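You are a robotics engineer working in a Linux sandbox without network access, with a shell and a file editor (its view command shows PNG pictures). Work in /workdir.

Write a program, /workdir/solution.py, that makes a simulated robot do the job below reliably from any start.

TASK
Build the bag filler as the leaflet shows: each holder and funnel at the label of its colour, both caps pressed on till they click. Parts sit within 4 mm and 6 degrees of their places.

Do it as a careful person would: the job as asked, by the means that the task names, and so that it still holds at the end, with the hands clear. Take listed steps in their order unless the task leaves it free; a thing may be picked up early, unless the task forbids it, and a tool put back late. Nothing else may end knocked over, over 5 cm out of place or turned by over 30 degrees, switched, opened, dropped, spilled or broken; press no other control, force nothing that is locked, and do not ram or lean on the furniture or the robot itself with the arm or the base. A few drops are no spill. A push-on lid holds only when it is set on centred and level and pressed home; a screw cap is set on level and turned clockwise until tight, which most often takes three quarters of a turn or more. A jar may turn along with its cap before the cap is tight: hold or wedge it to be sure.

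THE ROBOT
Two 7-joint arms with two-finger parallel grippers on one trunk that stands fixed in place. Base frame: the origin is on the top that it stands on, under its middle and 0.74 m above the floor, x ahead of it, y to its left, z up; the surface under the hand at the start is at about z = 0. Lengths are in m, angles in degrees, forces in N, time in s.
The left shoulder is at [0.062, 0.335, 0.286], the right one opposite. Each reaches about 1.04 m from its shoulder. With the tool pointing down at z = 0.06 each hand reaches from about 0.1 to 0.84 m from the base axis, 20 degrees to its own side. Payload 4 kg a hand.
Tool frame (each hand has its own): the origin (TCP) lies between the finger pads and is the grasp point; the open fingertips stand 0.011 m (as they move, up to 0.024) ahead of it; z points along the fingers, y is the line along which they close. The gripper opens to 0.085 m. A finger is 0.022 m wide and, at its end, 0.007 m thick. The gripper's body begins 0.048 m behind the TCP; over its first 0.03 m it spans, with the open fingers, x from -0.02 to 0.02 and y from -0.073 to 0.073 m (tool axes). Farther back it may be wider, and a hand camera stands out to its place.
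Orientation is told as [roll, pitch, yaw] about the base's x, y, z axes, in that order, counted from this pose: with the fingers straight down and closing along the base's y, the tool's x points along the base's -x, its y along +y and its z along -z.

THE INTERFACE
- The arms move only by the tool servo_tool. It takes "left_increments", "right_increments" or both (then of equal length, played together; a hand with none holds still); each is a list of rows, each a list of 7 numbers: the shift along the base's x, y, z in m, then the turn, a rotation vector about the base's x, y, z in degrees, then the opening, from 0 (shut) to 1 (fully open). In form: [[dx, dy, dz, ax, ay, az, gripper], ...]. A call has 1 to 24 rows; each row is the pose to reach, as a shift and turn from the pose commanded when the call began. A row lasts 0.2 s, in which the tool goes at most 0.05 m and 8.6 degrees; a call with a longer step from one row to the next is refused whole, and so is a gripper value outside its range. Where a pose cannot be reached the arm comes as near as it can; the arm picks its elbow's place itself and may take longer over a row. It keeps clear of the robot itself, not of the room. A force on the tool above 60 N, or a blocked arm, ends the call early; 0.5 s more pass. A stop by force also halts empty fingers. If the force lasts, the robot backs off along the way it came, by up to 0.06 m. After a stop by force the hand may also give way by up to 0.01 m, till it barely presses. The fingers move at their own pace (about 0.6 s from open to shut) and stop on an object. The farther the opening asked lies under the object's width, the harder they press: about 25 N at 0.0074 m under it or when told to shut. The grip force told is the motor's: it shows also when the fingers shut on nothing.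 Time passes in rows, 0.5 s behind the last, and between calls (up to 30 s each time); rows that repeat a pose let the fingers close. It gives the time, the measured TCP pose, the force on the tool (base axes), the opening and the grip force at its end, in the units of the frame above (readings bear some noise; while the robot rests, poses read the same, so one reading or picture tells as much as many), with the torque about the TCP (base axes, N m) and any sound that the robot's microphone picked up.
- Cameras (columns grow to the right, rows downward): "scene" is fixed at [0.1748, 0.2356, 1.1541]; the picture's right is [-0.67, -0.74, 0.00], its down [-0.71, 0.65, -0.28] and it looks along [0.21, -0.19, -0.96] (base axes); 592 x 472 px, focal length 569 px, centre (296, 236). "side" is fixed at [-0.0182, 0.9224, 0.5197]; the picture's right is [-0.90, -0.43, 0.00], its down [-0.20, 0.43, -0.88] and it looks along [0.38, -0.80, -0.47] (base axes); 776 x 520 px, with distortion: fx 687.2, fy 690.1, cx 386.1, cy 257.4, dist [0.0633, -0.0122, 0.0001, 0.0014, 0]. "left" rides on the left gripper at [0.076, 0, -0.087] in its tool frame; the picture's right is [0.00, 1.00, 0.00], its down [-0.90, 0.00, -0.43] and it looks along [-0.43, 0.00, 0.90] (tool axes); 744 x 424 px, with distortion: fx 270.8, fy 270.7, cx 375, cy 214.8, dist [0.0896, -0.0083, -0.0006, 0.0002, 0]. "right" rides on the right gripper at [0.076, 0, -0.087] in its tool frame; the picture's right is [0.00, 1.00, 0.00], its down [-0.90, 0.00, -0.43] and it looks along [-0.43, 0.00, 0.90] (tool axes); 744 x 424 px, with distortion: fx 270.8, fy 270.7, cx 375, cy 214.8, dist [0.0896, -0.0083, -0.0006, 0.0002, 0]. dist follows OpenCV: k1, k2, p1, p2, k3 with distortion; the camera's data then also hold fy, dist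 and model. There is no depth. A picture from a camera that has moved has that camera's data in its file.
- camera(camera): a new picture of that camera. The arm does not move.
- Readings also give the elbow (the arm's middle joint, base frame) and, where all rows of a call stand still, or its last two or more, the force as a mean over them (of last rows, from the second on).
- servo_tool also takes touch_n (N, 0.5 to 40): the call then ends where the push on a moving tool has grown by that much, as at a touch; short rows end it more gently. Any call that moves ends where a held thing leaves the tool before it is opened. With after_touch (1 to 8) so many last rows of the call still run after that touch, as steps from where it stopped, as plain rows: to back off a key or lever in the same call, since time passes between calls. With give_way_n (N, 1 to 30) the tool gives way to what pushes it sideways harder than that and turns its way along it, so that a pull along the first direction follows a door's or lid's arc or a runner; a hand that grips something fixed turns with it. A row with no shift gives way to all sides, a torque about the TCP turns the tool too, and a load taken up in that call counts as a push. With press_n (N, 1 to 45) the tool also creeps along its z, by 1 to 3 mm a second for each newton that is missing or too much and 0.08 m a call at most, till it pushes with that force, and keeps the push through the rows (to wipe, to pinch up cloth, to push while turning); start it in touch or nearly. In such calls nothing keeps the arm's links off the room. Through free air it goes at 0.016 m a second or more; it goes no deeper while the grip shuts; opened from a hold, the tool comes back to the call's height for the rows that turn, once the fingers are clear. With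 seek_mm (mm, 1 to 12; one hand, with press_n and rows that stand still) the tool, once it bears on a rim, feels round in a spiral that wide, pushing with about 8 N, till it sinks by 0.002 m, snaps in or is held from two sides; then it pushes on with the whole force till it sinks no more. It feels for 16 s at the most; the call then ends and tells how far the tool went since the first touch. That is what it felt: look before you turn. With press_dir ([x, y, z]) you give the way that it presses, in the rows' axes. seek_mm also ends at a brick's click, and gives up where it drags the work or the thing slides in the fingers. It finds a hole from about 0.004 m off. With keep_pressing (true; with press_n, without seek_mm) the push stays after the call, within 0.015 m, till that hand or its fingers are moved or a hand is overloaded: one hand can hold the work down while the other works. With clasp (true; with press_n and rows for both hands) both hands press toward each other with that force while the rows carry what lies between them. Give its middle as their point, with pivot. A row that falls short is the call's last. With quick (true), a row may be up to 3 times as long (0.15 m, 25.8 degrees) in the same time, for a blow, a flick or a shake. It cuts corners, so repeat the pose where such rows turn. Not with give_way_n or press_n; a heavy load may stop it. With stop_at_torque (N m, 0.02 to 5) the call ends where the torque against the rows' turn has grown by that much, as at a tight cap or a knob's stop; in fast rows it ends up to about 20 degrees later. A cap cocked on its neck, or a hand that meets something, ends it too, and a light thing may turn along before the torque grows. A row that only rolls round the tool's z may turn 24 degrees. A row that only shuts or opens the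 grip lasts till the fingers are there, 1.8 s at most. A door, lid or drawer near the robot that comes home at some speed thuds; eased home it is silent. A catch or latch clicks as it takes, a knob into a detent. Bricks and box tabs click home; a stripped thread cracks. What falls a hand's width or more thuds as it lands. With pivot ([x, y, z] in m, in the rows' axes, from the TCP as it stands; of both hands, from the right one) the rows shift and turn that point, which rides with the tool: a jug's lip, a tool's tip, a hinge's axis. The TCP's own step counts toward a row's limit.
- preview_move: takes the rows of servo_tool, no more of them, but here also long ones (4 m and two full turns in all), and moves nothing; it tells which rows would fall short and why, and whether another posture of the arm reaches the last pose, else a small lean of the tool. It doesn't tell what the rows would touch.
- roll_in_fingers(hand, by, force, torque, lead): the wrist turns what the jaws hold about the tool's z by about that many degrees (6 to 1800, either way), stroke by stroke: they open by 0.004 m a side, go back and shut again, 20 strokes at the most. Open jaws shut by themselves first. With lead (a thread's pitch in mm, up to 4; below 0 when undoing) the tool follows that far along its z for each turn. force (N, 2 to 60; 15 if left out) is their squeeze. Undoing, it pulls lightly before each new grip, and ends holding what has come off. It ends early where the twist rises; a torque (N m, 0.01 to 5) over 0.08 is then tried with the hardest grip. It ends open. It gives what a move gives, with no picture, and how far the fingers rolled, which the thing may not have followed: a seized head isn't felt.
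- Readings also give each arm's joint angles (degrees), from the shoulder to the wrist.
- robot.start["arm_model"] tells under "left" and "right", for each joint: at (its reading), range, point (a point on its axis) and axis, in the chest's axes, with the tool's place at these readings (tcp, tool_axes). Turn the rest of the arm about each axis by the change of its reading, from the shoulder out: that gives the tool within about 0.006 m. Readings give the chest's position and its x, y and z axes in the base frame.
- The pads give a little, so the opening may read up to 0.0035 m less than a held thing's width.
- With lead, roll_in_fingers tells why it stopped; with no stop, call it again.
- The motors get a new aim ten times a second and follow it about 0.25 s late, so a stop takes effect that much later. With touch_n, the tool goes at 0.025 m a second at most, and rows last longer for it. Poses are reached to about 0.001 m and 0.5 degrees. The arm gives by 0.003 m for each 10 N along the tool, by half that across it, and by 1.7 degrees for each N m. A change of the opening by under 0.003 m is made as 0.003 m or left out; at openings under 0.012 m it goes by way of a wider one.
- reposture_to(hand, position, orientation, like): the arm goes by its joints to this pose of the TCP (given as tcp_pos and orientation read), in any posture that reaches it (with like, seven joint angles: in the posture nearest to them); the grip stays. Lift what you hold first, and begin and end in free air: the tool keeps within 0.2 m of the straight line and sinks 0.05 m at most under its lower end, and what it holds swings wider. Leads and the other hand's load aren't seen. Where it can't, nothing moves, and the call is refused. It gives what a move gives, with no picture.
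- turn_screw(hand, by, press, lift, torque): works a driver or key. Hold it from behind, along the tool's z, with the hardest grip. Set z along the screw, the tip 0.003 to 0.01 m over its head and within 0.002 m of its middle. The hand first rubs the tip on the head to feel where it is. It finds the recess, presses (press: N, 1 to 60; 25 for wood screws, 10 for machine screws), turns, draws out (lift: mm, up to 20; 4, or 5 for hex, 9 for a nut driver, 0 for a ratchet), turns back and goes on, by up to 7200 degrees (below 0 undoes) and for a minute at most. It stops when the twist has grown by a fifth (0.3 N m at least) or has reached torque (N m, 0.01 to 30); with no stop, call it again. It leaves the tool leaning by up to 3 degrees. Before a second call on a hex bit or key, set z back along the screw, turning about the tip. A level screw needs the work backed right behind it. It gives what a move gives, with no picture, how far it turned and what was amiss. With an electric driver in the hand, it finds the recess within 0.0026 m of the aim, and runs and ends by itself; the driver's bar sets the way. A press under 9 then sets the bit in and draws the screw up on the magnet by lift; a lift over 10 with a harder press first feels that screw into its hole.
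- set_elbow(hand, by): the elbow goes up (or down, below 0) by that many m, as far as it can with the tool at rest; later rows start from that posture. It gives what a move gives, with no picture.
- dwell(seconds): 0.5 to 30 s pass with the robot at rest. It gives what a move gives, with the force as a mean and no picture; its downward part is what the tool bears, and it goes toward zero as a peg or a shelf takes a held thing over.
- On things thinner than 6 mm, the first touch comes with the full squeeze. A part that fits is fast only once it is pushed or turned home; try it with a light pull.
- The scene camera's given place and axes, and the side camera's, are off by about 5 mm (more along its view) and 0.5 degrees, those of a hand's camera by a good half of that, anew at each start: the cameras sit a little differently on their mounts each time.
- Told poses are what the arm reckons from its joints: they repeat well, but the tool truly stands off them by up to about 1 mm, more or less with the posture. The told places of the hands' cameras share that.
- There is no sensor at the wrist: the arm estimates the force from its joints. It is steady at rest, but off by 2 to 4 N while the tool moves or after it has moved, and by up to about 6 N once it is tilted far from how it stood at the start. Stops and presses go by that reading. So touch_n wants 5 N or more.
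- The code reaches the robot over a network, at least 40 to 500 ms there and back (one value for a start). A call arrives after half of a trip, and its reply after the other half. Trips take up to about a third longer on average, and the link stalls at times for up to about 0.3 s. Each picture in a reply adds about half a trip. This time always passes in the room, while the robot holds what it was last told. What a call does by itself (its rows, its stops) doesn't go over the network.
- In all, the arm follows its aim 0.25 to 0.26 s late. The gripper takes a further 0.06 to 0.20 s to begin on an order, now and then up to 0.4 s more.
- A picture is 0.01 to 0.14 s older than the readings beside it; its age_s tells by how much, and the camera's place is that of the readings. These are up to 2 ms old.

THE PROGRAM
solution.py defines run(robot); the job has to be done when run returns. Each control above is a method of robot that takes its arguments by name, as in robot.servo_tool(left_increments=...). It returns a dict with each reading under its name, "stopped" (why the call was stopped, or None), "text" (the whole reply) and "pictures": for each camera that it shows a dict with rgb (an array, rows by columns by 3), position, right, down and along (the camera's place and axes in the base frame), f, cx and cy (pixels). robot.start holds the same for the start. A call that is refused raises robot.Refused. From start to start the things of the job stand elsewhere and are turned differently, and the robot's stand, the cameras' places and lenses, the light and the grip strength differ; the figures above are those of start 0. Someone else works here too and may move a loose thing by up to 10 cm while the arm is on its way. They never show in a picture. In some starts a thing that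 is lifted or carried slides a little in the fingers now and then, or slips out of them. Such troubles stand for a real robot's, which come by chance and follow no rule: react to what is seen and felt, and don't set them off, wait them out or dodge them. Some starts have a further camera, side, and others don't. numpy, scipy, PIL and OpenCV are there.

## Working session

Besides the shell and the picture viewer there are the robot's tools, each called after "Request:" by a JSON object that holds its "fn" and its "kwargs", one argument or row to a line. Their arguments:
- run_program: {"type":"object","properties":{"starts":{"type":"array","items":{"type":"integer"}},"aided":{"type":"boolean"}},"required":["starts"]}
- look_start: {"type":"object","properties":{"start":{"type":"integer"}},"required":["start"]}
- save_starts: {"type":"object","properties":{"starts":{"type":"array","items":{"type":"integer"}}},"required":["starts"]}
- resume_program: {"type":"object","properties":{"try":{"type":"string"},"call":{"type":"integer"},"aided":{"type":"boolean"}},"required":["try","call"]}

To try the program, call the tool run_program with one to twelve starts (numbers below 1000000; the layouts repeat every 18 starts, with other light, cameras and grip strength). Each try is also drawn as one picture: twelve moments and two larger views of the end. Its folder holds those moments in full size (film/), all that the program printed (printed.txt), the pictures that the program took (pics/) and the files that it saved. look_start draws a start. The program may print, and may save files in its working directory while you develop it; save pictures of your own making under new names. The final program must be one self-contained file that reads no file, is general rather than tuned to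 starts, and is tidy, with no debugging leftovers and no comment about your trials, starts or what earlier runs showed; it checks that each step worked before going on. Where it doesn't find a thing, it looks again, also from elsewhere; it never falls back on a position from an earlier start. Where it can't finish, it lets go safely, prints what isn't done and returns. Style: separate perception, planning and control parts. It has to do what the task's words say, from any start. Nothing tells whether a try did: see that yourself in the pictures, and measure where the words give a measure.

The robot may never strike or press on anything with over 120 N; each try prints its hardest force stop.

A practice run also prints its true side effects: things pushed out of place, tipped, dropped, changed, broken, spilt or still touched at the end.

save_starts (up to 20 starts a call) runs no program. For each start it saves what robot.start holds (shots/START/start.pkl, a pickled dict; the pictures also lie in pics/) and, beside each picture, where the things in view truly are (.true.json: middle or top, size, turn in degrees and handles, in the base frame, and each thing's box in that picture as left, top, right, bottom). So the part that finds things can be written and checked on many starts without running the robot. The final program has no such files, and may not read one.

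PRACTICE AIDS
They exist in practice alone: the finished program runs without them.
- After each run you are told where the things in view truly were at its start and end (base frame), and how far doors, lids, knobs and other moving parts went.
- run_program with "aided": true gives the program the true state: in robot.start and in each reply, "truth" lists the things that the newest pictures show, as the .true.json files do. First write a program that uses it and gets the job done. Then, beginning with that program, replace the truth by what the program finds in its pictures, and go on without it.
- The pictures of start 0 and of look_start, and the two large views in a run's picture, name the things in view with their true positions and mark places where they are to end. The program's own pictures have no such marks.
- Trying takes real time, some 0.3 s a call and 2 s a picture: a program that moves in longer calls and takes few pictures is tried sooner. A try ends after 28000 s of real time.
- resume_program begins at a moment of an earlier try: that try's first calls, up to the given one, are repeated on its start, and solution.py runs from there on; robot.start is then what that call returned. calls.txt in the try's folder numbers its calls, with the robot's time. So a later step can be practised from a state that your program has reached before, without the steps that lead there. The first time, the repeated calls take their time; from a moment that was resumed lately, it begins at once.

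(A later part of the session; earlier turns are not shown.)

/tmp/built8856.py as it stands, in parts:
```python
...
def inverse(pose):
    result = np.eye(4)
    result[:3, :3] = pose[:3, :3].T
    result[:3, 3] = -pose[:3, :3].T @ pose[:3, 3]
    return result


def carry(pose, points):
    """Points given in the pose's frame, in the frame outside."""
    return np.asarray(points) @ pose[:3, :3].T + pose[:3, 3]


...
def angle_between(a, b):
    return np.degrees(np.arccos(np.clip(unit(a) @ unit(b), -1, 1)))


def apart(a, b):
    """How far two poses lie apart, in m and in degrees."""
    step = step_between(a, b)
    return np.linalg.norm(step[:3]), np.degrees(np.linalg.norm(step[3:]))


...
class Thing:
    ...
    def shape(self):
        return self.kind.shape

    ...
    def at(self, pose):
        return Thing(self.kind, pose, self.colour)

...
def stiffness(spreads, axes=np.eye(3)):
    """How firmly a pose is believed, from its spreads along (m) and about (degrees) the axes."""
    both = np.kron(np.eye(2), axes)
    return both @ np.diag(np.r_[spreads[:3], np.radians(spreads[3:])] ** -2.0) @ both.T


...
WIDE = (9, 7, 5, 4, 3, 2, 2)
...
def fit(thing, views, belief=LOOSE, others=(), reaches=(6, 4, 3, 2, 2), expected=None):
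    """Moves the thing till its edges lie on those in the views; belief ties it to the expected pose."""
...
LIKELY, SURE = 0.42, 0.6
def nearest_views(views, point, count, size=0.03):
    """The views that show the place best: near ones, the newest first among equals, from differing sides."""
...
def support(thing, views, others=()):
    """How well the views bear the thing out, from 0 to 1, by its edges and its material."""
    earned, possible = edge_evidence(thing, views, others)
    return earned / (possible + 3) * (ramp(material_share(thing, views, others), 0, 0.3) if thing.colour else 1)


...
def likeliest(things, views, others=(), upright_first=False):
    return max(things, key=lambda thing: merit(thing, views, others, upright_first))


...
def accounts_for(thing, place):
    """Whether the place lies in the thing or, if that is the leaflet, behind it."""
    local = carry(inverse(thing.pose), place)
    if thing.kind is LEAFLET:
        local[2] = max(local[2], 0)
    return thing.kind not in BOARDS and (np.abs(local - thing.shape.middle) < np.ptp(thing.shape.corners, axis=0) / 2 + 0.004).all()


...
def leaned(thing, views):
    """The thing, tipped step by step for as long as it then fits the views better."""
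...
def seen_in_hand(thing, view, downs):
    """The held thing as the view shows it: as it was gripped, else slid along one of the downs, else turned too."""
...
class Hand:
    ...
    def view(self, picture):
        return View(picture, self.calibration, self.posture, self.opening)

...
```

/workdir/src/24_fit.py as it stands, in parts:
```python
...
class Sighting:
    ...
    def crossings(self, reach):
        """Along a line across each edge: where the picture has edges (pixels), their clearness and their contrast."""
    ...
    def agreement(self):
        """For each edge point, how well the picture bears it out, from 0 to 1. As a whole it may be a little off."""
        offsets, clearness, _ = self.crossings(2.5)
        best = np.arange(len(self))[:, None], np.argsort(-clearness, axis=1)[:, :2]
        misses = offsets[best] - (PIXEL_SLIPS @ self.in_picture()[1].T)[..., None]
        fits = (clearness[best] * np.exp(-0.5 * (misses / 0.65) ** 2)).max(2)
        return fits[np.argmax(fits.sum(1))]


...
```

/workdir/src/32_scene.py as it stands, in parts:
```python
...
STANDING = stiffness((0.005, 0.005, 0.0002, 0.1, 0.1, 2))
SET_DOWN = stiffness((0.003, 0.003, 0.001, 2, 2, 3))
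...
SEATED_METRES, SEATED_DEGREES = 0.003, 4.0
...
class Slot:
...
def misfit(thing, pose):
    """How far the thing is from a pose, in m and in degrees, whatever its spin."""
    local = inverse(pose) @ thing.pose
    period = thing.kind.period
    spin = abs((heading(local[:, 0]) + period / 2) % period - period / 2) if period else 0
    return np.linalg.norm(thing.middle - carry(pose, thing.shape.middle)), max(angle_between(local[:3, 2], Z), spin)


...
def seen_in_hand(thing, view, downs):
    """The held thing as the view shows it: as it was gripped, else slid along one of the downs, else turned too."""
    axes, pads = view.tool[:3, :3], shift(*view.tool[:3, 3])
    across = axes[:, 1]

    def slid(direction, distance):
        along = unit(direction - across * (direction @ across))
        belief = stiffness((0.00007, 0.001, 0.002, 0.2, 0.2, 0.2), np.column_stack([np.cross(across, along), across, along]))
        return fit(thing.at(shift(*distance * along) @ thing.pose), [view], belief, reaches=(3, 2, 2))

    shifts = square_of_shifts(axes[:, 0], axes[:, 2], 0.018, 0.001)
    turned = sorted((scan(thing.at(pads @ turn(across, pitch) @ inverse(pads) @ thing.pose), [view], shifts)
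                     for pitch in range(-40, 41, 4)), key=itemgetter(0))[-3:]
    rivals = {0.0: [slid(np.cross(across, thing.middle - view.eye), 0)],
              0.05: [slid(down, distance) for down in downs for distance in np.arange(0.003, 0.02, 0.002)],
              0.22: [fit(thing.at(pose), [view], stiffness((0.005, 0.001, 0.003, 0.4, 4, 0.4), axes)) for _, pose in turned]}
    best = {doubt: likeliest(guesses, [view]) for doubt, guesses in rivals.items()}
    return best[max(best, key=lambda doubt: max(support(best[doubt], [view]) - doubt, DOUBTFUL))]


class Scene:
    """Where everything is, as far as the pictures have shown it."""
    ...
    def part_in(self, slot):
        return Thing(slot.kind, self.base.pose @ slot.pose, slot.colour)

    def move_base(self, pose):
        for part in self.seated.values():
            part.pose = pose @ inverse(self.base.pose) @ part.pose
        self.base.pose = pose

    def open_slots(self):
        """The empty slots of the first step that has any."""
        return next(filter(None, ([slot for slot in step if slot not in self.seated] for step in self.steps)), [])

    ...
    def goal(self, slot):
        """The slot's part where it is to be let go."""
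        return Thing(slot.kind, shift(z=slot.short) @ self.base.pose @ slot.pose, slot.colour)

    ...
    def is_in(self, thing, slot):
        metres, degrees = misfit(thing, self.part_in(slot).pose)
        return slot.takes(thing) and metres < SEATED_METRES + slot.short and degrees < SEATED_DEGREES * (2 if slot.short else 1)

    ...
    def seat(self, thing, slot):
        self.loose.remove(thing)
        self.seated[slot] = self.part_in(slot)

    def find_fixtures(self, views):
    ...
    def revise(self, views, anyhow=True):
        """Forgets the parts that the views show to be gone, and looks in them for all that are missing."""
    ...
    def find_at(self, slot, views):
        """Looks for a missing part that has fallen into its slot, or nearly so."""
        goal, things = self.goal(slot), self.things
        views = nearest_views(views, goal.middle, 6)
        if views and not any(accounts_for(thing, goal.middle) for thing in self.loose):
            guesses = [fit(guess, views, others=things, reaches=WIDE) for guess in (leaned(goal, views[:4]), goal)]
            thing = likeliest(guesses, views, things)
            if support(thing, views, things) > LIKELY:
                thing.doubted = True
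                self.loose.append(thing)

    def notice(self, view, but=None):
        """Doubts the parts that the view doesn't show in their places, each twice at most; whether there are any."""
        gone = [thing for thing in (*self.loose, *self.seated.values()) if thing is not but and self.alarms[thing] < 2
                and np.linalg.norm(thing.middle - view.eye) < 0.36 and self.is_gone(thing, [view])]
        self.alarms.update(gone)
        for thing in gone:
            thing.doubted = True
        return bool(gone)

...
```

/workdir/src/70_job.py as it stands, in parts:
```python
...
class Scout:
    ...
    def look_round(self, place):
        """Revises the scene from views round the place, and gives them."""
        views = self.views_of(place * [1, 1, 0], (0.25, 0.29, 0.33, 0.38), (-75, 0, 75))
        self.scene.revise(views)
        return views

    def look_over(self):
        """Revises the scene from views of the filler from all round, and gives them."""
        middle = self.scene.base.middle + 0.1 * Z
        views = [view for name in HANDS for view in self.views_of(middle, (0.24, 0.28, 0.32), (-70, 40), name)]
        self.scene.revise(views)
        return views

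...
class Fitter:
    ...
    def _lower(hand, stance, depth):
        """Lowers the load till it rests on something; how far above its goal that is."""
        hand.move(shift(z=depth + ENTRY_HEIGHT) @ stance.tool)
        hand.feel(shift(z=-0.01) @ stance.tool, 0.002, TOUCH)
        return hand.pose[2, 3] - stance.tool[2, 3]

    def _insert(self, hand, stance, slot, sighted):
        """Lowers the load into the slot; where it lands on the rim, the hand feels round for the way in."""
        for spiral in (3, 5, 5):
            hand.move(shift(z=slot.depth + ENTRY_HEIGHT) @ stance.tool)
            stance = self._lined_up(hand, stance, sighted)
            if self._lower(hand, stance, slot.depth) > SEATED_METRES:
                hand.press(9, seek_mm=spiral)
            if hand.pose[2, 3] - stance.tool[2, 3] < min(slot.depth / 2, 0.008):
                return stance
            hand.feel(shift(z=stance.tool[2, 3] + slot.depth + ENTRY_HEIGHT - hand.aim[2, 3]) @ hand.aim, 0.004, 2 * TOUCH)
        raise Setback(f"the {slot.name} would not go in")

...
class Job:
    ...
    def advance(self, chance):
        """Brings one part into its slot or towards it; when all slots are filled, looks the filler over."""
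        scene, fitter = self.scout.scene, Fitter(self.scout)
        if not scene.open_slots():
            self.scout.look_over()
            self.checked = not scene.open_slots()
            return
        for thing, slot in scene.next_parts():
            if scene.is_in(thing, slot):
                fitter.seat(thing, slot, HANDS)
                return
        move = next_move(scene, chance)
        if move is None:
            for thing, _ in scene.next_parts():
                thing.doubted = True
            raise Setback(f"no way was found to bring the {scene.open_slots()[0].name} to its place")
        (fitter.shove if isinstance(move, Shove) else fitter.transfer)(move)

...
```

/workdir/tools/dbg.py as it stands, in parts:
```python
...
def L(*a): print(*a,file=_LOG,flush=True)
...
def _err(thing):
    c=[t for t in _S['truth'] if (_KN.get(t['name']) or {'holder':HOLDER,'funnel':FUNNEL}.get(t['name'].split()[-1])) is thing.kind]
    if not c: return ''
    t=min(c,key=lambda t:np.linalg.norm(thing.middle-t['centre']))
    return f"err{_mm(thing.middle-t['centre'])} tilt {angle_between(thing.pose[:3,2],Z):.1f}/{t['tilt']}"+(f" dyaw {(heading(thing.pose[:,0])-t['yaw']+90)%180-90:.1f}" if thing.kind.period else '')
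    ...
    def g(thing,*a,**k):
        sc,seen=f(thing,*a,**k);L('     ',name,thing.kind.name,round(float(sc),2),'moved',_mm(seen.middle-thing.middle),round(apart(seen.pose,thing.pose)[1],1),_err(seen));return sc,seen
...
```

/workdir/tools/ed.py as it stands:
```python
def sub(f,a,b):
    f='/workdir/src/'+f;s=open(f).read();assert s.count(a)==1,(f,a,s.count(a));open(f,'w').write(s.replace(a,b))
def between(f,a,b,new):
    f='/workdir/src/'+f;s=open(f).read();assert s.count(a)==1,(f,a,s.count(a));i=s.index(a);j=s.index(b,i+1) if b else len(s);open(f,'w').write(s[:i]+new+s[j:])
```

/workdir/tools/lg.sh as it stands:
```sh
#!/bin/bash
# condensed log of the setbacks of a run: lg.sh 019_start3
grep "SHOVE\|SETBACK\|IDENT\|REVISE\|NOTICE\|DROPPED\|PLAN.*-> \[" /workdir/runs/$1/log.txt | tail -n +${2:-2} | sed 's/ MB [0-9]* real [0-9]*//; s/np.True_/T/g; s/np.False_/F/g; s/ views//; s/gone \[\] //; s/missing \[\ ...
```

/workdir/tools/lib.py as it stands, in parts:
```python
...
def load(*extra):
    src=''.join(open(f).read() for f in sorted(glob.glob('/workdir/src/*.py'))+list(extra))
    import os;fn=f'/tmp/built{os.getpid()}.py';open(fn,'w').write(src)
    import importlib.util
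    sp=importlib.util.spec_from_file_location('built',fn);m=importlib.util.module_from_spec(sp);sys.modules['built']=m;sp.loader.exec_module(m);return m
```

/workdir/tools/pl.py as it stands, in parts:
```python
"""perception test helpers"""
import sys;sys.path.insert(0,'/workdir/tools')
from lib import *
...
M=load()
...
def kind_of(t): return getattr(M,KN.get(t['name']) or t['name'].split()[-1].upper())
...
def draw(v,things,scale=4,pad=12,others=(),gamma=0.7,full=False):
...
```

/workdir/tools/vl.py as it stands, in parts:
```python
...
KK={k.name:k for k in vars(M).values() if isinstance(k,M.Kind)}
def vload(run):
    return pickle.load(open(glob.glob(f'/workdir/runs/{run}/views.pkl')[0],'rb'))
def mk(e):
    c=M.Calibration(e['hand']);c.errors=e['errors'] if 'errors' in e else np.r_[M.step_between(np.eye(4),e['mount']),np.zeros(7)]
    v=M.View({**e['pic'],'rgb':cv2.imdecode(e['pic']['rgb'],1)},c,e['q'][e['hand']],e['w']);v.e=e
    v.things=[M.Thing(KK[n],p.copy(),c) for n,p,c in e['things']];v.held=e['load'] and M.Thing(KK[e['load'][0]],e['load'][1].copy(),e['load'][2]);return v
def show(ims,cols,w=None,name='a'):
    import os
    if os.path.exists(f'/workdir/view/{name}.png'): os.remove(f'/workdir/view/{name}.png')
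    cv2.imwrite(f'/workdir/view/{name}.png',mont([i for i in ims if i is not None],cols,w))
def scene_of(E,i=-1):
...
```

```bash
cd /workdir; export OMP_NUM_THREADS=1; grep -h "seek_mm" runs/0[12][0189]_start*/log.txt | cut -c1-330 | sed 's/.*seek_mm/seek/' | head -12; cat > tools/mk_hand.py <<'EOF'
from vl import *
D=[]
for f in sorted(glob.glob('/workdir/runs/0[12][0189]_start*/views.pkl')):
    run=f.split('/')[-2]
    if int(run[:3])<18: continue
    E=vload(run);g=None;first=None
    for i,e in enumerate(E):
        if e['tag']=='_grasp': g=e['tool'];first=None
        if e['tag']=='_lined_up' and e['load'] and e['truth']:
            if first is None: first=M.inverse(e['tool'])@e['load'][1]
            pose=e['tool']@first;k=KK[e['load'][0]];c=[t for t in e['truth'] if kind_of(t) is k]
            if not c: continue
            t=min(c,key=lambda t:np.linalg.norm(M.carry(pose,k.shape.middle)-t['centre']))
            D.append(dict(run=run,i=i,e={**e,'load':(e['load'][0],pose,e['load'][2]),'truth':None},down=-e['tool'][:3,:3]@g[2,:3],t=t))
pickle.dump(D,open('/workdir/view/hand.pkl','wb'));print(len(D))
EOF
python3 tools/mk_hand.py; ls -la view/hand.pkl
cat > tools/t_hand.py <<'EOF'
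from vl import *
import sys
np.set_printoptions(precision=1,suppress=True,linewidth=170)
D=pickle.load(open('/workdir/view/hand.pkl','rb'));part=int(sys.argv[1]);kinds=sys.argv[2].split(',');R=[]
for d in D[part::2]:
    if d['e']['load'][0] not in kinds and kinds!=['all']: continue
    v=mk(d['e']);downs=[-M.Z,d['down']];h=M.seen_in_hand(v.held,v,downs[:1+(M.angle_between(*downs)>10)]);t=d['t']
    e=(h.middle-t['centre'])*1e3;e0=(v.held.middle-t['centre'])*1e3;dt=M.angle_between(h.pose[:3,2],M.Z)-t['tilt']
    R.append((d['run'],d['i'],h.kind.name,e,e0,dt,M.support(h,[v]),M.apart(h.pose,v.held.pose)[1]))
pickle.dump(R,open(f'/tmp/hand{part}.pkl','wb'))
EOF
cat > tools/hand.sh <<'EOF'
cd /workdir; export OMP_NUM_THREADS=1
python3 tools/t_hand.py 0 $1 & python3 tools/t_hand.py 1 $1; wait
python3 - <<'PY'
import pickle,numpy as np
np.set_printoptions(precision=1,suppress=True,linewidth=170)
R=sorted(sum((pickle.load(open(f'/tmp/hand{p}.pkl','rb')) for p in (0,1)),[]),key=lambda r:(r[2],r[0],r[1]))
for k in sorted({r[2] for r in R}):
    S=[r for r in R if r[2]==k];print(k,len(S),'sup',np.quantile([r[6] for r in S],[.02,.1,.5]).round(2).tolist(),'rms %.2f'%np.sqrt(np.mean([min(np.linalg.norm(r[3]),4)**2 for r in S])))
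    for r in S:
        if abs(r[3][2])>2.5 or np.linalg.norm(r[3][:2])>3.2 or abs(r[5])>3.5: print('  ',r[0].replace('_start','/'),r[1],'err',r[3],'asgripped',r[4],'dtilt %.0f sup %.2f'%(r[5],r[6]))
PY
EOF
time bash tools/hand.sh all
```

```text
seek': 3} t515 [229.0, 136.3, 71.3] F [-0.6, 0.0, 7.2] w 36.0  {'the right tool went since the first touch': [0.0008, -0.0017, 0.0005]}
seek': 3} t350 [254.2, 208.8, 71.4] F [4.2, -0.1, 4.8] w 36.0  {'the right tool went since the first touch': [-0.0008, -0.0011, 0.0002]}
seek': 3} t248 [209.6, 17.1, 69.4] F [0.3, 1.6, 1.8] w 52.1 it sank and bears again, or is held from two sides {'the left tool went since the first touch': [0.0011, -0.0013, -0.0078]}
seek': 3} t1050 [381.1, 253.4, 215.7] F [1.8, -1.3, 4.7] w 17.2  {'the left tool went since the first touch': [0.0019, -0.0014, -0.0045]}
seek': 5} t1066 [390.9, 242.2, 207.1] F [1.8, -2.3, -1.6] w 17.2 it sank and bears again, or is held from two sides {'the left tool went since the first touch': [0.005, -0.0047, -0.0046]}
seek': 3} t466 [414.3, 18.3, 63.7] F [0.6, -0.1, -1.0] w 36.1 it sank and bears again, or is held from two sides {'the left tool went since the first touch': [-0.0012, 0.0026, -0.0076]}
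seek': 3} t838 [435.2, 133.0, 152.6] F [0.7, 1.2, 4.0] w 9.9  {'the left tool went since the first touch': [-0.0014, -0.0006, -0.002]}
seek': 3} t262 [386.7, 107.7, 71.5] F [1.5, 0.0, 7.8] w 36.0  {'the left tool went since the first touch': [0.0004, 0.0016, 0.0001]}
seek': 3} t848 [440.3, -23.2, 149.0] F [-1.8, 1.6, 10.3] w 11.9  {'the left tool went since the first touch': [0.0025, -0.0002, -0.0031]}
seek': 3} t2318 [294.5, 111.7, 182.6] F [-6.0, -0.2, 10.2] w 58.7  {'the left tool went since the first touch': [0.0025, -0.0006, -0.0005]}
seek': 5} t2351 [286.8, 105.3, 183.1] F [1.2, -1.4, 9.2] w 58.7  {'the left tool went since the first touch': [-0.0055, -0.0014, 0.0005]}
seek': 5} t2383 [286.1, 107.1, 182.7] F [0.0, -2.4, 11.2] w 58.7  {'the left tool went since the first touch': [-0.0053, 0.0005, -0.0001]}
657
-rw-r--r-- 1 agent agent 270296814 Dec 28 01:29 view/hand.pkl
cap 137 sup [0.53, 0.6, 0.7] rms 1.60
   019/8 138 err [-0.6  1.  -0.5] asgripped [-0.6  1.2 -0.4] dtilt -178 sup 0.82
   019/8 139 err [-0.9  1.5  0.1] asgripped [-1.   1.5  0.2] dtilt -178 sup 0.64
   019/8 140 err [-0.6  1.   0.2] asgripped [-0.5  0.9  0.1] dtilt -179 sup 0.68
   019/8 141 err [-0.9  0.6 -0.4] asgripped [-0.8  0.8 -0.3] dtilt -179 sup 0.65
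   019/8 142 err [-1.3  0.4 -0.3] asgripped [-1.   0.7 -0.4] dtilt -178 sup 0.83
   019/8 146 err [-0.8  0.8 -0.1] asgripped [-0.7  1.1  0. ] dtilt -179 sup 0.81
   019/8 147 err [-1.1  1.2 -0.3] asgripped [-1.1  1.4 -0.2] dtilt -179 sup 0.70
   019/8 148 err [-0.5  0.6 -0.3] asgripped [-0.5  0.9 -0.2] dtilt -179 sup 0.67
   019/8 149 err [-0.7  1.2 -0.8] asgripped [-0.7  1.4 -0.7] dtilt -178 sup 0.69
   019/8 150 err [-1.3 -0.1 -0.5] asgripped [-1.2 -0.1 -0.6] dtilt -178 sup 0.81
   019/8 154 err [-0.  -2.2 -1.2] asgripped [-0.1 -1.9 -1.4] dtilt -179 sup 0.70
   019/8 155 err [ 0.6 -2.1 -2. ] asgripped [ 0.4 -1.7 -2.3] dtilt -179 sup 0.51
   019/8 156 err [ 1.1 -2.5 -0.7] asgripped [ 0.3 -2.1 -2.1] dtilt -178 sup 0.77
   019/8 157 err [ 0.4 -1.8 -1.5] asgripped [ 0.6 -1.7 -1.6] dtilt -178 sup 0.49
   019/8 164 err [ 0.4 -1.5 -0.3] asgripped [-0.3 -1.  -0.4] dtilt -178 sup 0.85
   019/8 165 err [ 0.2 -1.9 -0.6] asgripped [-0.4 -1.5 -0.6] dtilt -178 sup 0.67
   019/8 166 err [ 0.2 -2.3  0.1] asgripped [-0.  -1.9 -0.1] dtilt -179 sup 0.73
   019/8 167 err [ 0.3 -1.9  0.4] asgripped [-0.1 -1.5  0.2] dtilt -179 sup 0.73
   019/8 168 err [ 0.3 -1.6 -0. ] asgripped [ 0.  -1.2 -0.2] dtilt -179 sup 0.77
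   019/8 172 err [-0.5 -1.8 -0.5] asgripped [-0.5 -1.2 -0.8] dtilt -179 sup 0.84
   019/8 173 err [-0.8 -2.2 -0.4] asgripped [-0.6 -1.7 -0.7] dtilt -179 sup 0.67
   019/8 174 err [-1.  -2.2 -0.8] asgripped [-0.8 -1.7 -1.1] dtilt -179 sup 0.78
   019/8 175 err [-1.  -2.2 -0.8] asgripped [-1.  -1.6 -1.1] dtilt -179 sup 0.79
   019/8 176 err [ 0.5 -1.6 -0.5] asgripped [ 0.2 -0.9 -0.8] dtilt -179 sup 0.82
   019/8 180 err [-1.3 -0.1  0.3] asgripped [-1.5  0.3  0.6] dtilt -180 sup 0.86
   019/8 181 err [-1.6  0.1 -0.5] asgripped [-1.8  0.4 -0.3] dtilt -180 sup 0.77
   019/8 182 err [-1.8  0.8 -0.4] asgripped [-2.   0.9 -0.2] dtilt -180 sup 0.77
   019/8 183 err [-1.6  0.1 -0.4] asgripped [-1.6  0.3 -0.3] dtilt -180 sup 0.74
   019/8 184 err [-1.4  0.4  0.5] asgripped [-1.6  0.7  0.6] dtilt -180 sup 0.83
   019/8 192 err [ 0.9  1.6 -0.7] asgripped [ 0.8  1.4 -0.9] dtilt -180 sup 0.67
   019/8 193 err [ 0.6  1.4 -1.5] asgripped [ 0.6  1.3 -1.6] dtilt -180 sup 0.58
   019/8 194 err [ 0.5  1.8 -1.4] asgripped [ 0.2  1.7 -1.6] dtilt -180 sup 0.60
   019/8 195 err [ 0.4  1.4 -1.7] asgripped [ 0.6  1.2 -1.8] dtilt -179 sup 0.60
   019/8 196 err [-2.2  0.7 -2. ] asgripped [-1.8  0.9 -2.2] dtilt -179 sup 0.60
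   019/8 200 err [ 0.1  1.2 -0.5] asgripped [ 0.2  1.3 -0.4] dtilt -180 sup 0.77
   019/8 201 err [-0.2  0.3 -0.7] asgripped [-0.4  0.5 -0.5] dtilt -180 sup 0.66
   019/8 202 err [-0.2  1.  -0.1] asgripped [ 0.1  1.  -0.2] dtilt -178 sup 0.63
   019/8 203 err [-0.5  0.8 -0.2] asgripped [-0.7  0.6 -0.3] dtilt -178 sup 0.65
   019/8 204 err [-1.2  0.5 -0.9] asgripped [-0.6  0.3 -1.4] dtilt -178 sup 0.74
   019/8 208 err [ 0.8 -1.9 -0.4] asgripped [-0.1 -1.8 -0.4] dtilt -179 sup 0.83
   019/8 209 err [ 1.1 -2.1  0. ] asgripped [ 0.6 -2.1  0. ] dtilt -179 sup 0.69
   019/8 210 err [ 0.6 -2.  -0.1] asgripped [ 0.1 -1.8 -0.2] dtilt -179 sup 0.64
   019/8 211 err [ 0.5 -1.9  0.1] asgripped [-0.1 -1.6 -0.1] dtilt -179 sup 0.72
   019/8 212 err [-0.4 -2.3 -0.6] asgripped [-0.5 -1.9 -0.8] dtilt -179 sup 0.82
   019/8 216 err [-0.8 -1.1  0.5] asgripped [-0.6 -0.9  0.3] dtilt -178 sup 0.84
   019/8 217 err [-0.6 -1.2 -0.5] asgripped [-0.2 -1.1 -0.7] dtilt -178 sup 0.78
   019/8 218 err [-0.9 -1.2 -0.3] asgripped [-0.5 -1.  -0.6] dtilt -178 sup 0.80
   019/8 219 err [-0.2 -1.1 -0.2] asgripped [ 0.1 -0.8 -0.4] dtilt -178 sup 0.81
   019/8 220 err [ 0.4 -1.5 -0.5] asgripped [ 0.1 -0.9 -0.8] dtilt -179 sup 0.79
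   019/8 224 err [ 0.3 -1.5  0.3] asgripped [-0.4 -1.6  0.6] dtilt -179 sup 0.78
   019/8 225 err [ 0.1 -1.5 -0.3] asgripped [-0.3 -1.7  0. ] dtilt -179 sup 0.68
   019/8 226 err [ 0.9 -2.  -0.9] asgripped [ 0.1 -1.7 -0.9] dtilt -179 sup 0.69
   019/8 227 err [ 0.7 -2.2 -0. ] asgripped [ 0.  -2.1  0.1] dtilt -178 sup 0.68
   019/8 228 err [ 0.1 -2.1 -1.1] asgripped [-0.  -1.8 -1.2] dtilt -179 sup 0.78
   019/8 232 err [-0.8  0.7  0.6] asgripped [-0.8  0.8  0.6] dtilt -178 sup 0.83
   019/8 233 err [-0.7  0.3  0.3] asgripped [-0.7  0.2  0.2] dtilt -179 sup 0.70
   019/8 234 err [-1.   0.6 -0.8] asgripped [-1.   0.8 -0.7] dtilt -178 sup 0.66
   019/8 235 err [-0.5  0.4  0. ] asgripped [-0.4  0.2 -0.1] dtilt -178 sup 0.66
   019/8 236 err [-1.1  0.1 -0.9] asgripped [-0.9  0.4 -0.9] dtilt -178 sup 0.80
   020/34 62 err [-1.3  1.4 -2.6] asgripped [ 0.5 -1.3  0.3] dtilt 2 sup 0.82
   021/23 78 err [ 2.5 -3.2  2.8] asgripped [ 0.5  0.1 -4.1] dtilt 14 sup 0.81
   021/25 71 err [ -2.4 -10.7 -12.8] asgripped [ 0.2 -0.7 -0.5] dtilt 20 sup 0.60
deck 57 sup [0.64, 0.66, 0.78] rms 0.93
funnel 107 sup [0.44, 0.61, 0.72] rms 1.20
   019/6 199 err [-1.4  2.1 -2.6] asgripped [-1.4  1.9 -2.7] dtilt -2 sup 0.47
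   019/6 200 err [ 1.8  2.4 -3.1] asgripped [ 1.9  2.3 -3.1] dtilt -3 sup 0.42
holder 150 sup [0.48, 0.53, 0.63] rms 1.38
   018/4 49 err [-0.8  0.3 -3.6] asgripped [-0.9  0.2  0.4] dtilt 0 sup 0.59
   019/17 68 err [-2.1  4.4 -0.8] asgripped [-1.3  2.3 -0.8] dtilt 0 sup 0.49
   019/6 88 err [-2.4  0.8 -9.7] asgripped [-1.   0.4  0.2] dtilt -2 sup 0.59
   019/6 89 err [ -4.3   7.6 -27.4] asgripped [ -4.2   7.7 -27.4] dtilt -9 sup 0.20
   020/31 65 err [ 1.7  0.6 -2.8] asgripped [ 1.6  0.9 -2.8] dtilt -1 sup 0.61
   020/31 66 err [ 2.3  0.1 -2.8] asgripped [ 2.3  0.1 -2.8] dtilt -1 sup 0.50
   021/24 44 err [ 0.7 -0.5 -9.2] asgripped [ 1.  -0.5  0.3] dtilt -1 sup 0.53
   021/31 72 err [ 0.2  1.  -3.8] asgripped [ 0.5  1.  -0. ] dtilt -1 sup 0.59
stopper 115 sup [0.26, 0.53, 0.7] rms 1.24
   018/4 114 err [0.7 0.5 3.4] asgripped [ 2.9 -1.4  3.4] dtilt 4 sup 0.46
   018/4 115 err [-5.6  4.2  1.9] asgripped [ 5.8 -5.9  0.2] dtilt -15 sup 0.34
   020/31 61 err [ 3.1 -2.4  0.5] asgripped [ 3.2 -1.9  0.7] dtilt 0 sup 0.50
upright 91 sup [0.56, 0.63, 0.73] rms 1.23
   019/15 82 err [-1.6 -0.2  6.8] asgripped [-1.6 -0.3 26.4] dtilt 0 sup 0.56
real	3m46.769s
user	7m0.548s
sys	0m17.977s
```

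```bash
cd /workdir; export OMP_NUM_THREADS=1; cat > tools/t_b.py <<'EOF'
from vl import *
D=pickle.load(open('/workdir/view/hand.pkl','rb'))
D=[d for d in D if not (d['run']=='019_start8' and d['e']['load'][0]=='cap') and (d['run'],d['i'])!=('019_start6',89)];pickle.dump(D,open('/workdir/view/hand.pkl','wb'))
ims=[]
for key in [('021_start25',71),('021_start23',78),('020_start34',62),('018_start4',49),('019_start6',88),('021_start31',72)]:
    d=[d for d in D if (d['run'],d['i'])==key][0];v=mk(d['e']);h=M.seen_in_hand(v.held,v,[-M.Z]);print(key,round(M.support(M.fit(v.held.at(v.held.pose),[v],M.stiffness((0.0007,0.0007,0.0007,.2,.2,.2))),[v]),2),round(M.support(h,[v]),2))
    ims.append((draw(v,[v.held],250,pad=25,gamma=0.5),draw(v,[h],250,pad=25,gamma=0.5)))
show([i[0] for i in ims]+[i[1] for i in ims],6)
EOF
python3 tools/t_b.py
```

```text
('021_start25', 71) 0.55 0.6
('021_start23', 78) 0.67 0.81
('020_start34', 62) 0.47 0.82
('018_start4', 49) 0.53 0.59
('019_start6', 88) 0.57 0.53
('021_start31', 72) 0.43 0.59
```

View /workdir/view/a.png

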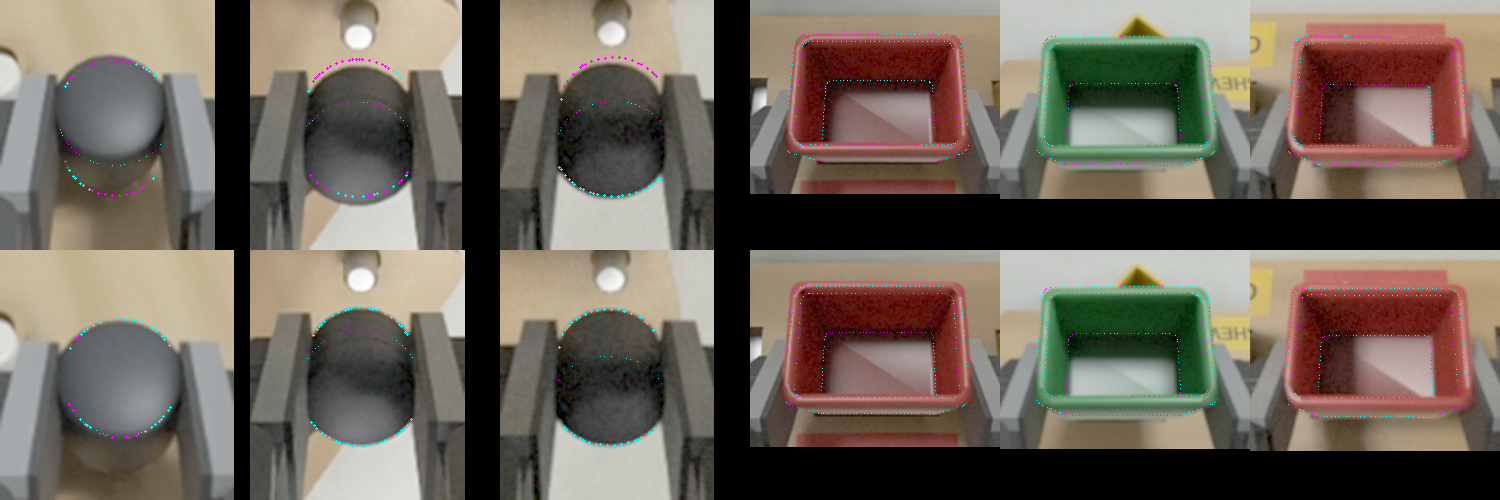

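```bash
cd /workdir; export OMP_NUM_THREADS=1; cat > /tmp/e.py <<'EOF'
import sys; sys.path.insert(0,'/workdir/tools')
from ed import *
sub('32_scene.py','''    rivals = {0.0: [slid(np.cross(across, thing.middle - view.eye), 0)],''','''    rivals = {0.0: [slid(np.cross(across, thing.middle - view.eye), distance) for distance in (-0.001, 0, 0.001)],''')
EOF
python3 /tmp/e.py; bash tools/hand.sh cap,holder
cat > /tmp/e.py <<'EOF'
import sys; sys.path.insert(0,'/workdir/tools')
from ed import *
sub('24_fit.py','''        offsets, clearness, _ = self.crossings(2.5)
''','''        offsets, clearness, _ = self.crossings(2.5)
        spread = max(0.65, 0.00035 * self.view.focal[0] / np.linalg.norm(self.thing.middle - self.view.eye))
''')
sub('24_fit.py','(misses / 0.65) ** 2','(misses / spread) ** 2')
EOF
python3 /tmp/e.py; bash tools/hand.sh cap,holder
```

```text
cap 76 sup [0.56, 0.6, 0.69] rms 1.38
   020/34 62 err [-1.3  1.4 -2.6] asgripped [ 0.5 -1.3  0.3] dtilt 2 sup 0.82
   021/23 78 err [-0.1  1.  -3.3] asgripped [ 0.5  0.1 -4.1] dtilt -1 sup 0.63
   021/23 87 err [-0.2  0.9 -2.8] asgripped [ 0.3 -0.3 -3.9] dtilt 1 sup 0.64
holder 149 sup [0.48, 0.54, 0.64] rms 1.28
   019/6 88 err [-2.4  0.8 -9.7] asgripped [-1.   0.4  0.2] dtilt -2 sup 0.59
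   020/31 65 err [ 1.7  0.6 -2.8] asgripped [ 1.6  0.9 -2.8] dtilt -1 sup 0.61
   020/31 66 err [ 2.3  0.1 -2.8] asgripped [ 2.3  0.1 -2.8] dtilt -1 sup 0.50
   021/31 72 err [ 0.2  1.  -3.8] asgripped [ 0.5  1.  -0. ] dtilt -1 sup 0.59
cap 76 sup [0.58, 0.63, 0.7] rms 1.38
   020/34 62 err [-1.3  1.4 -2.6] asgripped [ 0.5 -1.3  0.3] dtilt 2 sup 0.83
   021/23 78 err [-0.1  1.  -3.3] asgripped [ 0.5  0.1 -4.1] dtilt -1 sup 0.67
   021/23 87 err [-0.2  0.9 -2.8] asgripped [ 0.3 -0.3 -3.9] dtilt 1 sup 0.67
holder 149 sup [0.5, 0.55, 0.65] rms 1.23
   020/31 65 err [ 1.7  0.6 -2.8] asgripped [ 1.6  0.9 -2.8] dtilt -1 sup 0.63
   020/31 66 err [ 2.3  0.1 -2.8] asgripped [ 2.3  0.1 -2.8] dtilt -1 sup 0.52
   021/31 72 err [ 0.2  1.  -3.8] asgripped [ 0.5  1.  -0. ] dtilt -1 sup 0.60
```

```bash
cd /workdir; export OMP_NUM_THREADS=1; cat > /tmp/e.py <<'EOF'
import sys; sys.path.insert(0,'/workdir/tools')
from ed import *
sub('70_job.py','''        """Lowers the load into the slot; where it lands on the rim, the hand feels round for the way in."""''',
'''        """Lowers the load into the slot. Where it lands on the rim, or seems to have slid so far in the fingers
        that the rim can't be told from the seat, the hand feels round for the way in."""''')
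sub('70_job.py','''            if self._lower(hand, stance, slot.depth) > SEATED_METRES:
''','''            slide = (stance.tool - replace(stance, grip=hand.load.origin.grip).tool)[2, 3]
            if self._lower(hand, stance, slot.depth) > SEATED_METRES or slide > slot.depth / 2:
''')
sub('32_scene.py','''        self.seated[slot] = self.part_in(slot)
''','''        self.seated[slot] = replace(self.part_in(slot), examined=thing.examined)

    def awaits_review(self):
        """Whether a step is complete whose parts have not all been examined in their slots."""
        return any(all(slot in self.seated for slot in step) and not all(self.seated[slot].examined for slot in step)
                   for step in self.steps)

    def seen_about(self, part, views):
        """The part as the views show it at about its pose, however it leans."""
        views, others = nearest_views(views, part.middle, 6), self.others(part)
        guesses = [part.at(part.pose), leaned(part, views[:4])]
        return likeliest([fit(guess, views, others=others, reaches=WIDE) for guess in guesses], views, others)

    def review(self, views):
        """Takes back, as loose and in doubt, each newly seated part that the views don't show right in its slot."""
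        self.move_base(fit(self.base.at(self.base.pose), views, STANDING, self.others(self.base)).pose)
        for slot, part in list(self.seated.items()):
            seen, part.examined = part if part.examined else self.seen_about(part, views), True
            if seen is not part and not self.is_in(seen, slot):
                del self.seated[slot]
                self.loose.append(replace(seen, doubted=True))
''')
between('32_scene.py','''        goal, things = self.goal(slot), self.things
''','''    def notice(''','''        goal = self.goal(slot)
        views = nearest_views(views, goal.middle, 6)
        if views and not any(accounts_for(thing, goal.middle) for thing in self.loose):
            thing = self.seen_about(goal, views)
            if support(thing, views, self.things) > LIKELY:
                self.loose.append(replace(thing, doubted=True))

''')
sub('70_job.py','''        self.scene.revise(views)
        return views

    def search(''','''        self.scene.revise(views)
        self.scene.review(views)
        return views

    def search(''')
sub('70_job.py','''        """Brings one part into its slot or towards it; when all slots are filled, looks the filler over."""''',
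'''        """Brings one part into its slot or towards it; after each step of the leaflet, looks the filler over."""''')
sub('70_job.py','''        if not scene.open_slots():
            self.scout.look_over()''','''        if scene.awaits_review() or not scene.open_slots():
            self.scout.look_over()''')
EOF
python3 /tmp/e.py; cat > tools/t_b.py <<'EOF'
from vl import *
import sys
for run in sys.argv[1:]:
    E=vload(run);s=scene_of(E,-1);V=[mk(e) for e in E[-4:]]
    s.move_base(M.fit(s.base.at(s.base.pose),V,M.STANDING,s.others(s.base)).pose);out=[];t0=time.process_time()
    for slot in s.slots:
        if slot in s.seated:
            seen=s.seen_about(s.seated[slot],V);m,d=M.misfit(seen,s.part_in(slot).pose);out.append('%s%.1f/%.0f%s'%(slot.kind.name[0],m*1e3,d,'' if s.is_in(seen,slot) else '!!'))
    print(run[4:],*out,'cpu %.0f'%(time.process_time()-t0))
EOF
python3 tools/t_b.py 021_start{31,21,22,23,24,25} > /tmp/o1 & python3 tools/t_b.py 020_start{30,34,18,19,20}; wait; cat /tmp/o1
```

```text
start30 h1.2/1 h1.1/1 h1.4/1 u4.2/0!! u2.8/0 d1.0/0 c0.2/1 c0.8/3 f1.9/2 f1.2/1 f1.3/0 s1.3/0 s1.3/0 s1.9/0 cpu 9
start34 h1.7/2 h0.2/1 h1.7/2 u0.6/2 u5.8/4!! d1.0/1 c0.1/1 c6.6/2 f1.0/0 f0.5/0 f0.8/1 s0.6/0 s0.4/0 s0.9/0 cpu 12
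start18 h2.4/4 h1.7/1 h2.2/4 u2.6/1 u2.8/2 d0.7/1 c0.7/3 c3.0/1 f1.3/0 f1.1/0 f1.0/0 s1.5/0 s0.9/0 s1.6/0 cpu 8
start19 h2.4/6!! h1.9/4!! h2.3/4!! u2.1/1 u1.4/3 d0.8/0 c0.7/3 c1.7/2 f1.4/0 f0.6/0 f0.5/0 s0.9/0 s0.7/0 s0.4/0 cpu 10
start20 h0.5/1 h1.5/1 h0.5/2 u6.6/2!! u9.4/10!! d0.6/0 c0.9/4 c1.0/5 f0.6/0 f1.0/0 f0.8/1 s1.2/0 s0.4/0 s1.0/0 cpu 9
start31 h1.5/1 h1.8/0 h1.6/1 u1.0/1 u1.2/1 d1.1/1 c0.9/2 c1.3/3 f0.6/0 f1.2/0 f1.7/1 s0.6/0 s1.0/0 s1.6/0 cpu 10
start21 h3.3/2!! h3.2/1!! h0.3/1 u1.7/1 u1.8/2 d2.1/1 c2.0/2 c1.1/3 f1.8/1 f1.3/1 f1.1/1 s2.5/0 s0.9/0 s1.3/0 cpu 10
start22 h4.9/3!! h5.4/1!! h4.3/2!! u0.7/2 u1.4/1 d0.9/0 c0.4/0 c1.2/2 f1.1/1 f1.3/0 f1.2/0 s0.8/0 s1.2/0 s1.5/0 cpu 7
start23 h8.6/5!! h1.4/1 h7.5/2!! u1.4/1 u1.4/3 d0.2/0 c1.1/3 c1.7/4 f0.7/0 f0.8/0 f0.2/0 s0.7/0 s0.5/0 s0.4/0 cpu 11
start24 h7.2/8!! h2.0/2 h0.1/2 u1.7/1 u0.3/3 d0.7/1 c1.9/4 c1.2/4 f2.4/1 f1.5/1 f1.0/1 s2.3/1 s1.2/0 s0.8/0 cpu 9
start25 h0.9/2 h2.3/1 h4.1/15!! u3.5/1!! u2.5/2 d0.5/0 c2.9/3 c1.0/3 f0.8/1 f0.8/0 f0.8/1 s0.5/0 s1.2/0 s0.7/0 cpu 8
```

```bash
cd /workdir; export OMP_NUM_THREADS=1; cat > /tmp/e.py <<'EOF'
import sys; sys.path.insert(0,'/workdir/tools')
from ed import *
sub('32_scene.py','''        guesses = [part.at(part.pose), leaned(part, views[:4])]
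        return likeliest([fit(guess, views, others=others, reaches=WIDE) for guess in guesses], views, others)
''','''        guesses = [fit(guess, views, others=others, reaches=WIDE) for guess in (part.at(part.pose), leaned(part, views[:4]))]
        return likeliest([fit(part.at(part.pose), views, SET_DOWN, others, (3, 2, 2)), *guesses], views, others)
''')
EOF
python3 /tmp/e.py; cat >> tools/dbg.py <<'EOF'
_sa=Scene.seen_about
def _sa2(s,part,views):
    seen=_sa(s,part,views);m,d=misfit(seen,part.pose);L('REVIEW',part.kind.name,'%.1f/%.0f sup %.2f'%(m*1e3,d,support(seen,nearest_views(views,part.middle,6),s.others(part))),_err(seen));return seen
Scene.seen_about=_sa2
EOF
for p in "021_start25 can't" "021_start23 sit" "021_start31 near"; do set -- $p; echo "== $1"; grep -B7 -A0 "SETBACK.*$2" runs/$1/log.txt | cut -c1-170; done; tools/lg.sh 021_start25 | tail -8; tools/lg.sh 021_start23 | head; grep -n "seek" runs/021_start31/log.txt | cut -c1-260
```

```text
== 021_start25
   438 repos l 0  t1096 [307.3, -56.7, 228.9] F [1.2, 0.5, -0.9] w 42.3  
   439 servo l 9  t1099 [446.7, -178.1, 161.4] F [-1.7, 0.3, -0.7] w 42.3  
   440 servo l 2  t1101 [446.6, -178.1, 161.0] F [-1.7, 0.4, -0.7] w 78.3  
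   441 LOOK l view 96 take
      followed funnel 0.72 moved [0.4, 0.3, -0.0] 0.1 err[1.1, 0.1, -0.2] tilt 0.1/0
   442 servo l 2  t1103 [446.6, -178.2, 162.4] F [-0.9, 0.8, -2.8] w 78.3  
   443 servo l 16 {'touch_n': 6.0} t1106 [446.9, -178.1, 97.5] F [0.4, 1.5, -2.4] w 78.3 TOUCH 
SETBACK the funnel can't be reached with the fingers
--
   482 repos l 0  t1203 [356.4, -46.0, 233.3] F [0.5, -1.0, -2.4] w 78.3  
   483 servo l 7  t1205 [446.6, -178.0, 161.1] F [0.6, 2.3, 1.0] w 78.3  
   484 servo l 2  t1207 [446.5, -178.0, 161.6] F [0.6, 2.2, 1.1] w 78.3  
   485 LOOK l view 101 take
      followed funnel 0.71 moved [0.8, 0.2, -0.0] 0.0 err[1.1, 0.1, -0.2] tilt 0.0/0
   486 servo l 2  t1209 [447.1, -178.3, 161.5] F [0.0, 3.4, 0.4] w 78.3  
   487 servo l 15 {'touch_n': 6.0} t1211 [447.1, -178.1, 135.5] F [-0.2, -1.2, -1.4] w 78.3 TOUCH 
SETBACK the funnel can't be reached with the fingers
== 021_start23
   204 servo r 2  t486 [332.6, 135.3, 75.6] F [1.3, 1.0, 1.6] w 52.2  
   205 servo r 14 {'touch_n': 6.0} t489 [333.4, 135.3, 61.3] F [1.3, 1.4, 2.7] w 52.2 TOUCH 
   206 servo r 2  t490 [333.5, 135.3, 61.2] F [1.5, 1.4, 1.8] w 72.2  
   207 servo r 6 {'touch_n': 12.0} t492 [318.8, 135.7, 75.3] F [2.9, 2.5, 1.0] w 72.2  
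   208 servo r 4  t493 [283.5, 134.8, 110.6] F [2.4, 1.1, -0.8] w 72.2  
   209 LOOK r view 50 confirm
      followed holder 0.61 moved [-0.2, 0.1, 0.6] 0.4 err[-0.2, -0.8, 0.8] tilt 0.5/0 dyaw 0.5
SETBACK the holder doesn't sit right in its place
== 021_start31
   253 repos r 0  t621 [186.2, -356.1, 110.1] F [-0.3, 4.5, 0.0] w 37.7  
   254 servo r 3  t622 [198.9, -345.1, 108.1] F [-0.1, 4.9, -1.1] w 37.7  
   255 servo r 2  t624 [198.8, -345.2, 108.1] F [-0.2, 5.0, -0.9] w 72.5  
   256 LOOK r view 64 take
      followed holder 0.63 moved [-0.7, -0.1, -0.0] 0.2 err[0.6, -0.7, -1.0] tilt 12.6/13 dyaw -0.2
      followed stopper 0.25 moved [-3.4, 1.3, -0.0] 0.0 err[-2.8, 1.2, -0.0] tilt 0.0/0
NOTICE [('stopper', [0.257, -0.267, 0.047], 'err[0.7, -0.2, 0.0] tilt 0.0/0')]
SETBACK something near the holder seems to have been moved
IDENT cap True 4 [ 0.249 -0.021  0.145] sup 0.67 err[0.4, -0.4, 0.4] tilt 90.8/90 cpu 7
NOTICE [('upright', [0.264, -0.034, 0.076], 'err[1.7, -1.2, -0.0] tilt 0.1/0 dyaw -0.2')]
SETBACK something near the cap seems to have been moved
IDENT funnel True 4 [ 0.381 -0.406  0.023] sup 0.65 err[-0.2, -0.5, 0.4] tilt 78.1/77 cpu 3
SETBACK the funnel can't be reached with the fingers
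IDENT funnel True 4 [ 0.446 -0.178  0.05 ] sup 0.65 err[0.3, -0.1, -0.2] tilt 0.0/0 cpu 3
SETBACK the funnel can't be reached with the fingers
IDENT funnel True 4 [ 0.446 -0.178  0.05 ] sup 0.64 err[0.3, -0.2, -0.2] tilt 0.0/0 cpu 3
IDENT holder True 4 [ 0.295 -0.458  0.018] sup 0.83 err[0.5, -0.2, 0.0] tilt 90.2/90 dyaw 0.1 cpu 6
PLAN call 146 red holder [ 0.295 -0.458  0.018] -> [ 0.356 -0.56   0.018] right grip 3 tilts 0/0 cpu 6
IDENT holder True 4 [ 0.356 -0.56   0.018] sup 0.83 err[-0.5, -0.5, 0.0] tilt 90.4/90 dyaw 0.1 cpu 5
SETBACK the holder doesn't sit right in its place
IDENT holder True 4 [0.351 0.136 0.044] sup 0.71 err[0.4, -0.4, 0.2] tilt 0.0/0 dyaw 0.4 cpu 7
SETBACK the cap has moved too far in the fingers
IDENT cap True 4 [0.375 0.47  0.018] sup 0.82 err[0.5, -1.0, -0.5] tilt 0.0/0 cpu 2
IDENT funnel True 4 [ 0.453 -0.456  0.023] sup 0.76 err[-0.7, -0.6, 0.2] tilt 77.7/77 cpu 3
PLAN call 454 yellow funnel [ 0.453 -0.456  0.023] -> [ 0.404 -0.496  0.042] right grip 0 tilts 18/60 cpu 5
333:   286 servo r 10 {'press_n': 9, 'press_dir': [0, 0, -1], 'seek_mm': 3} t726 [362.9, 90.2, 62.4] F [2.9, 1.4, 11.1] w 52.2  {'the right tool went since the first touch': [-0.0019, -0.0033, 0.0002]}
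```

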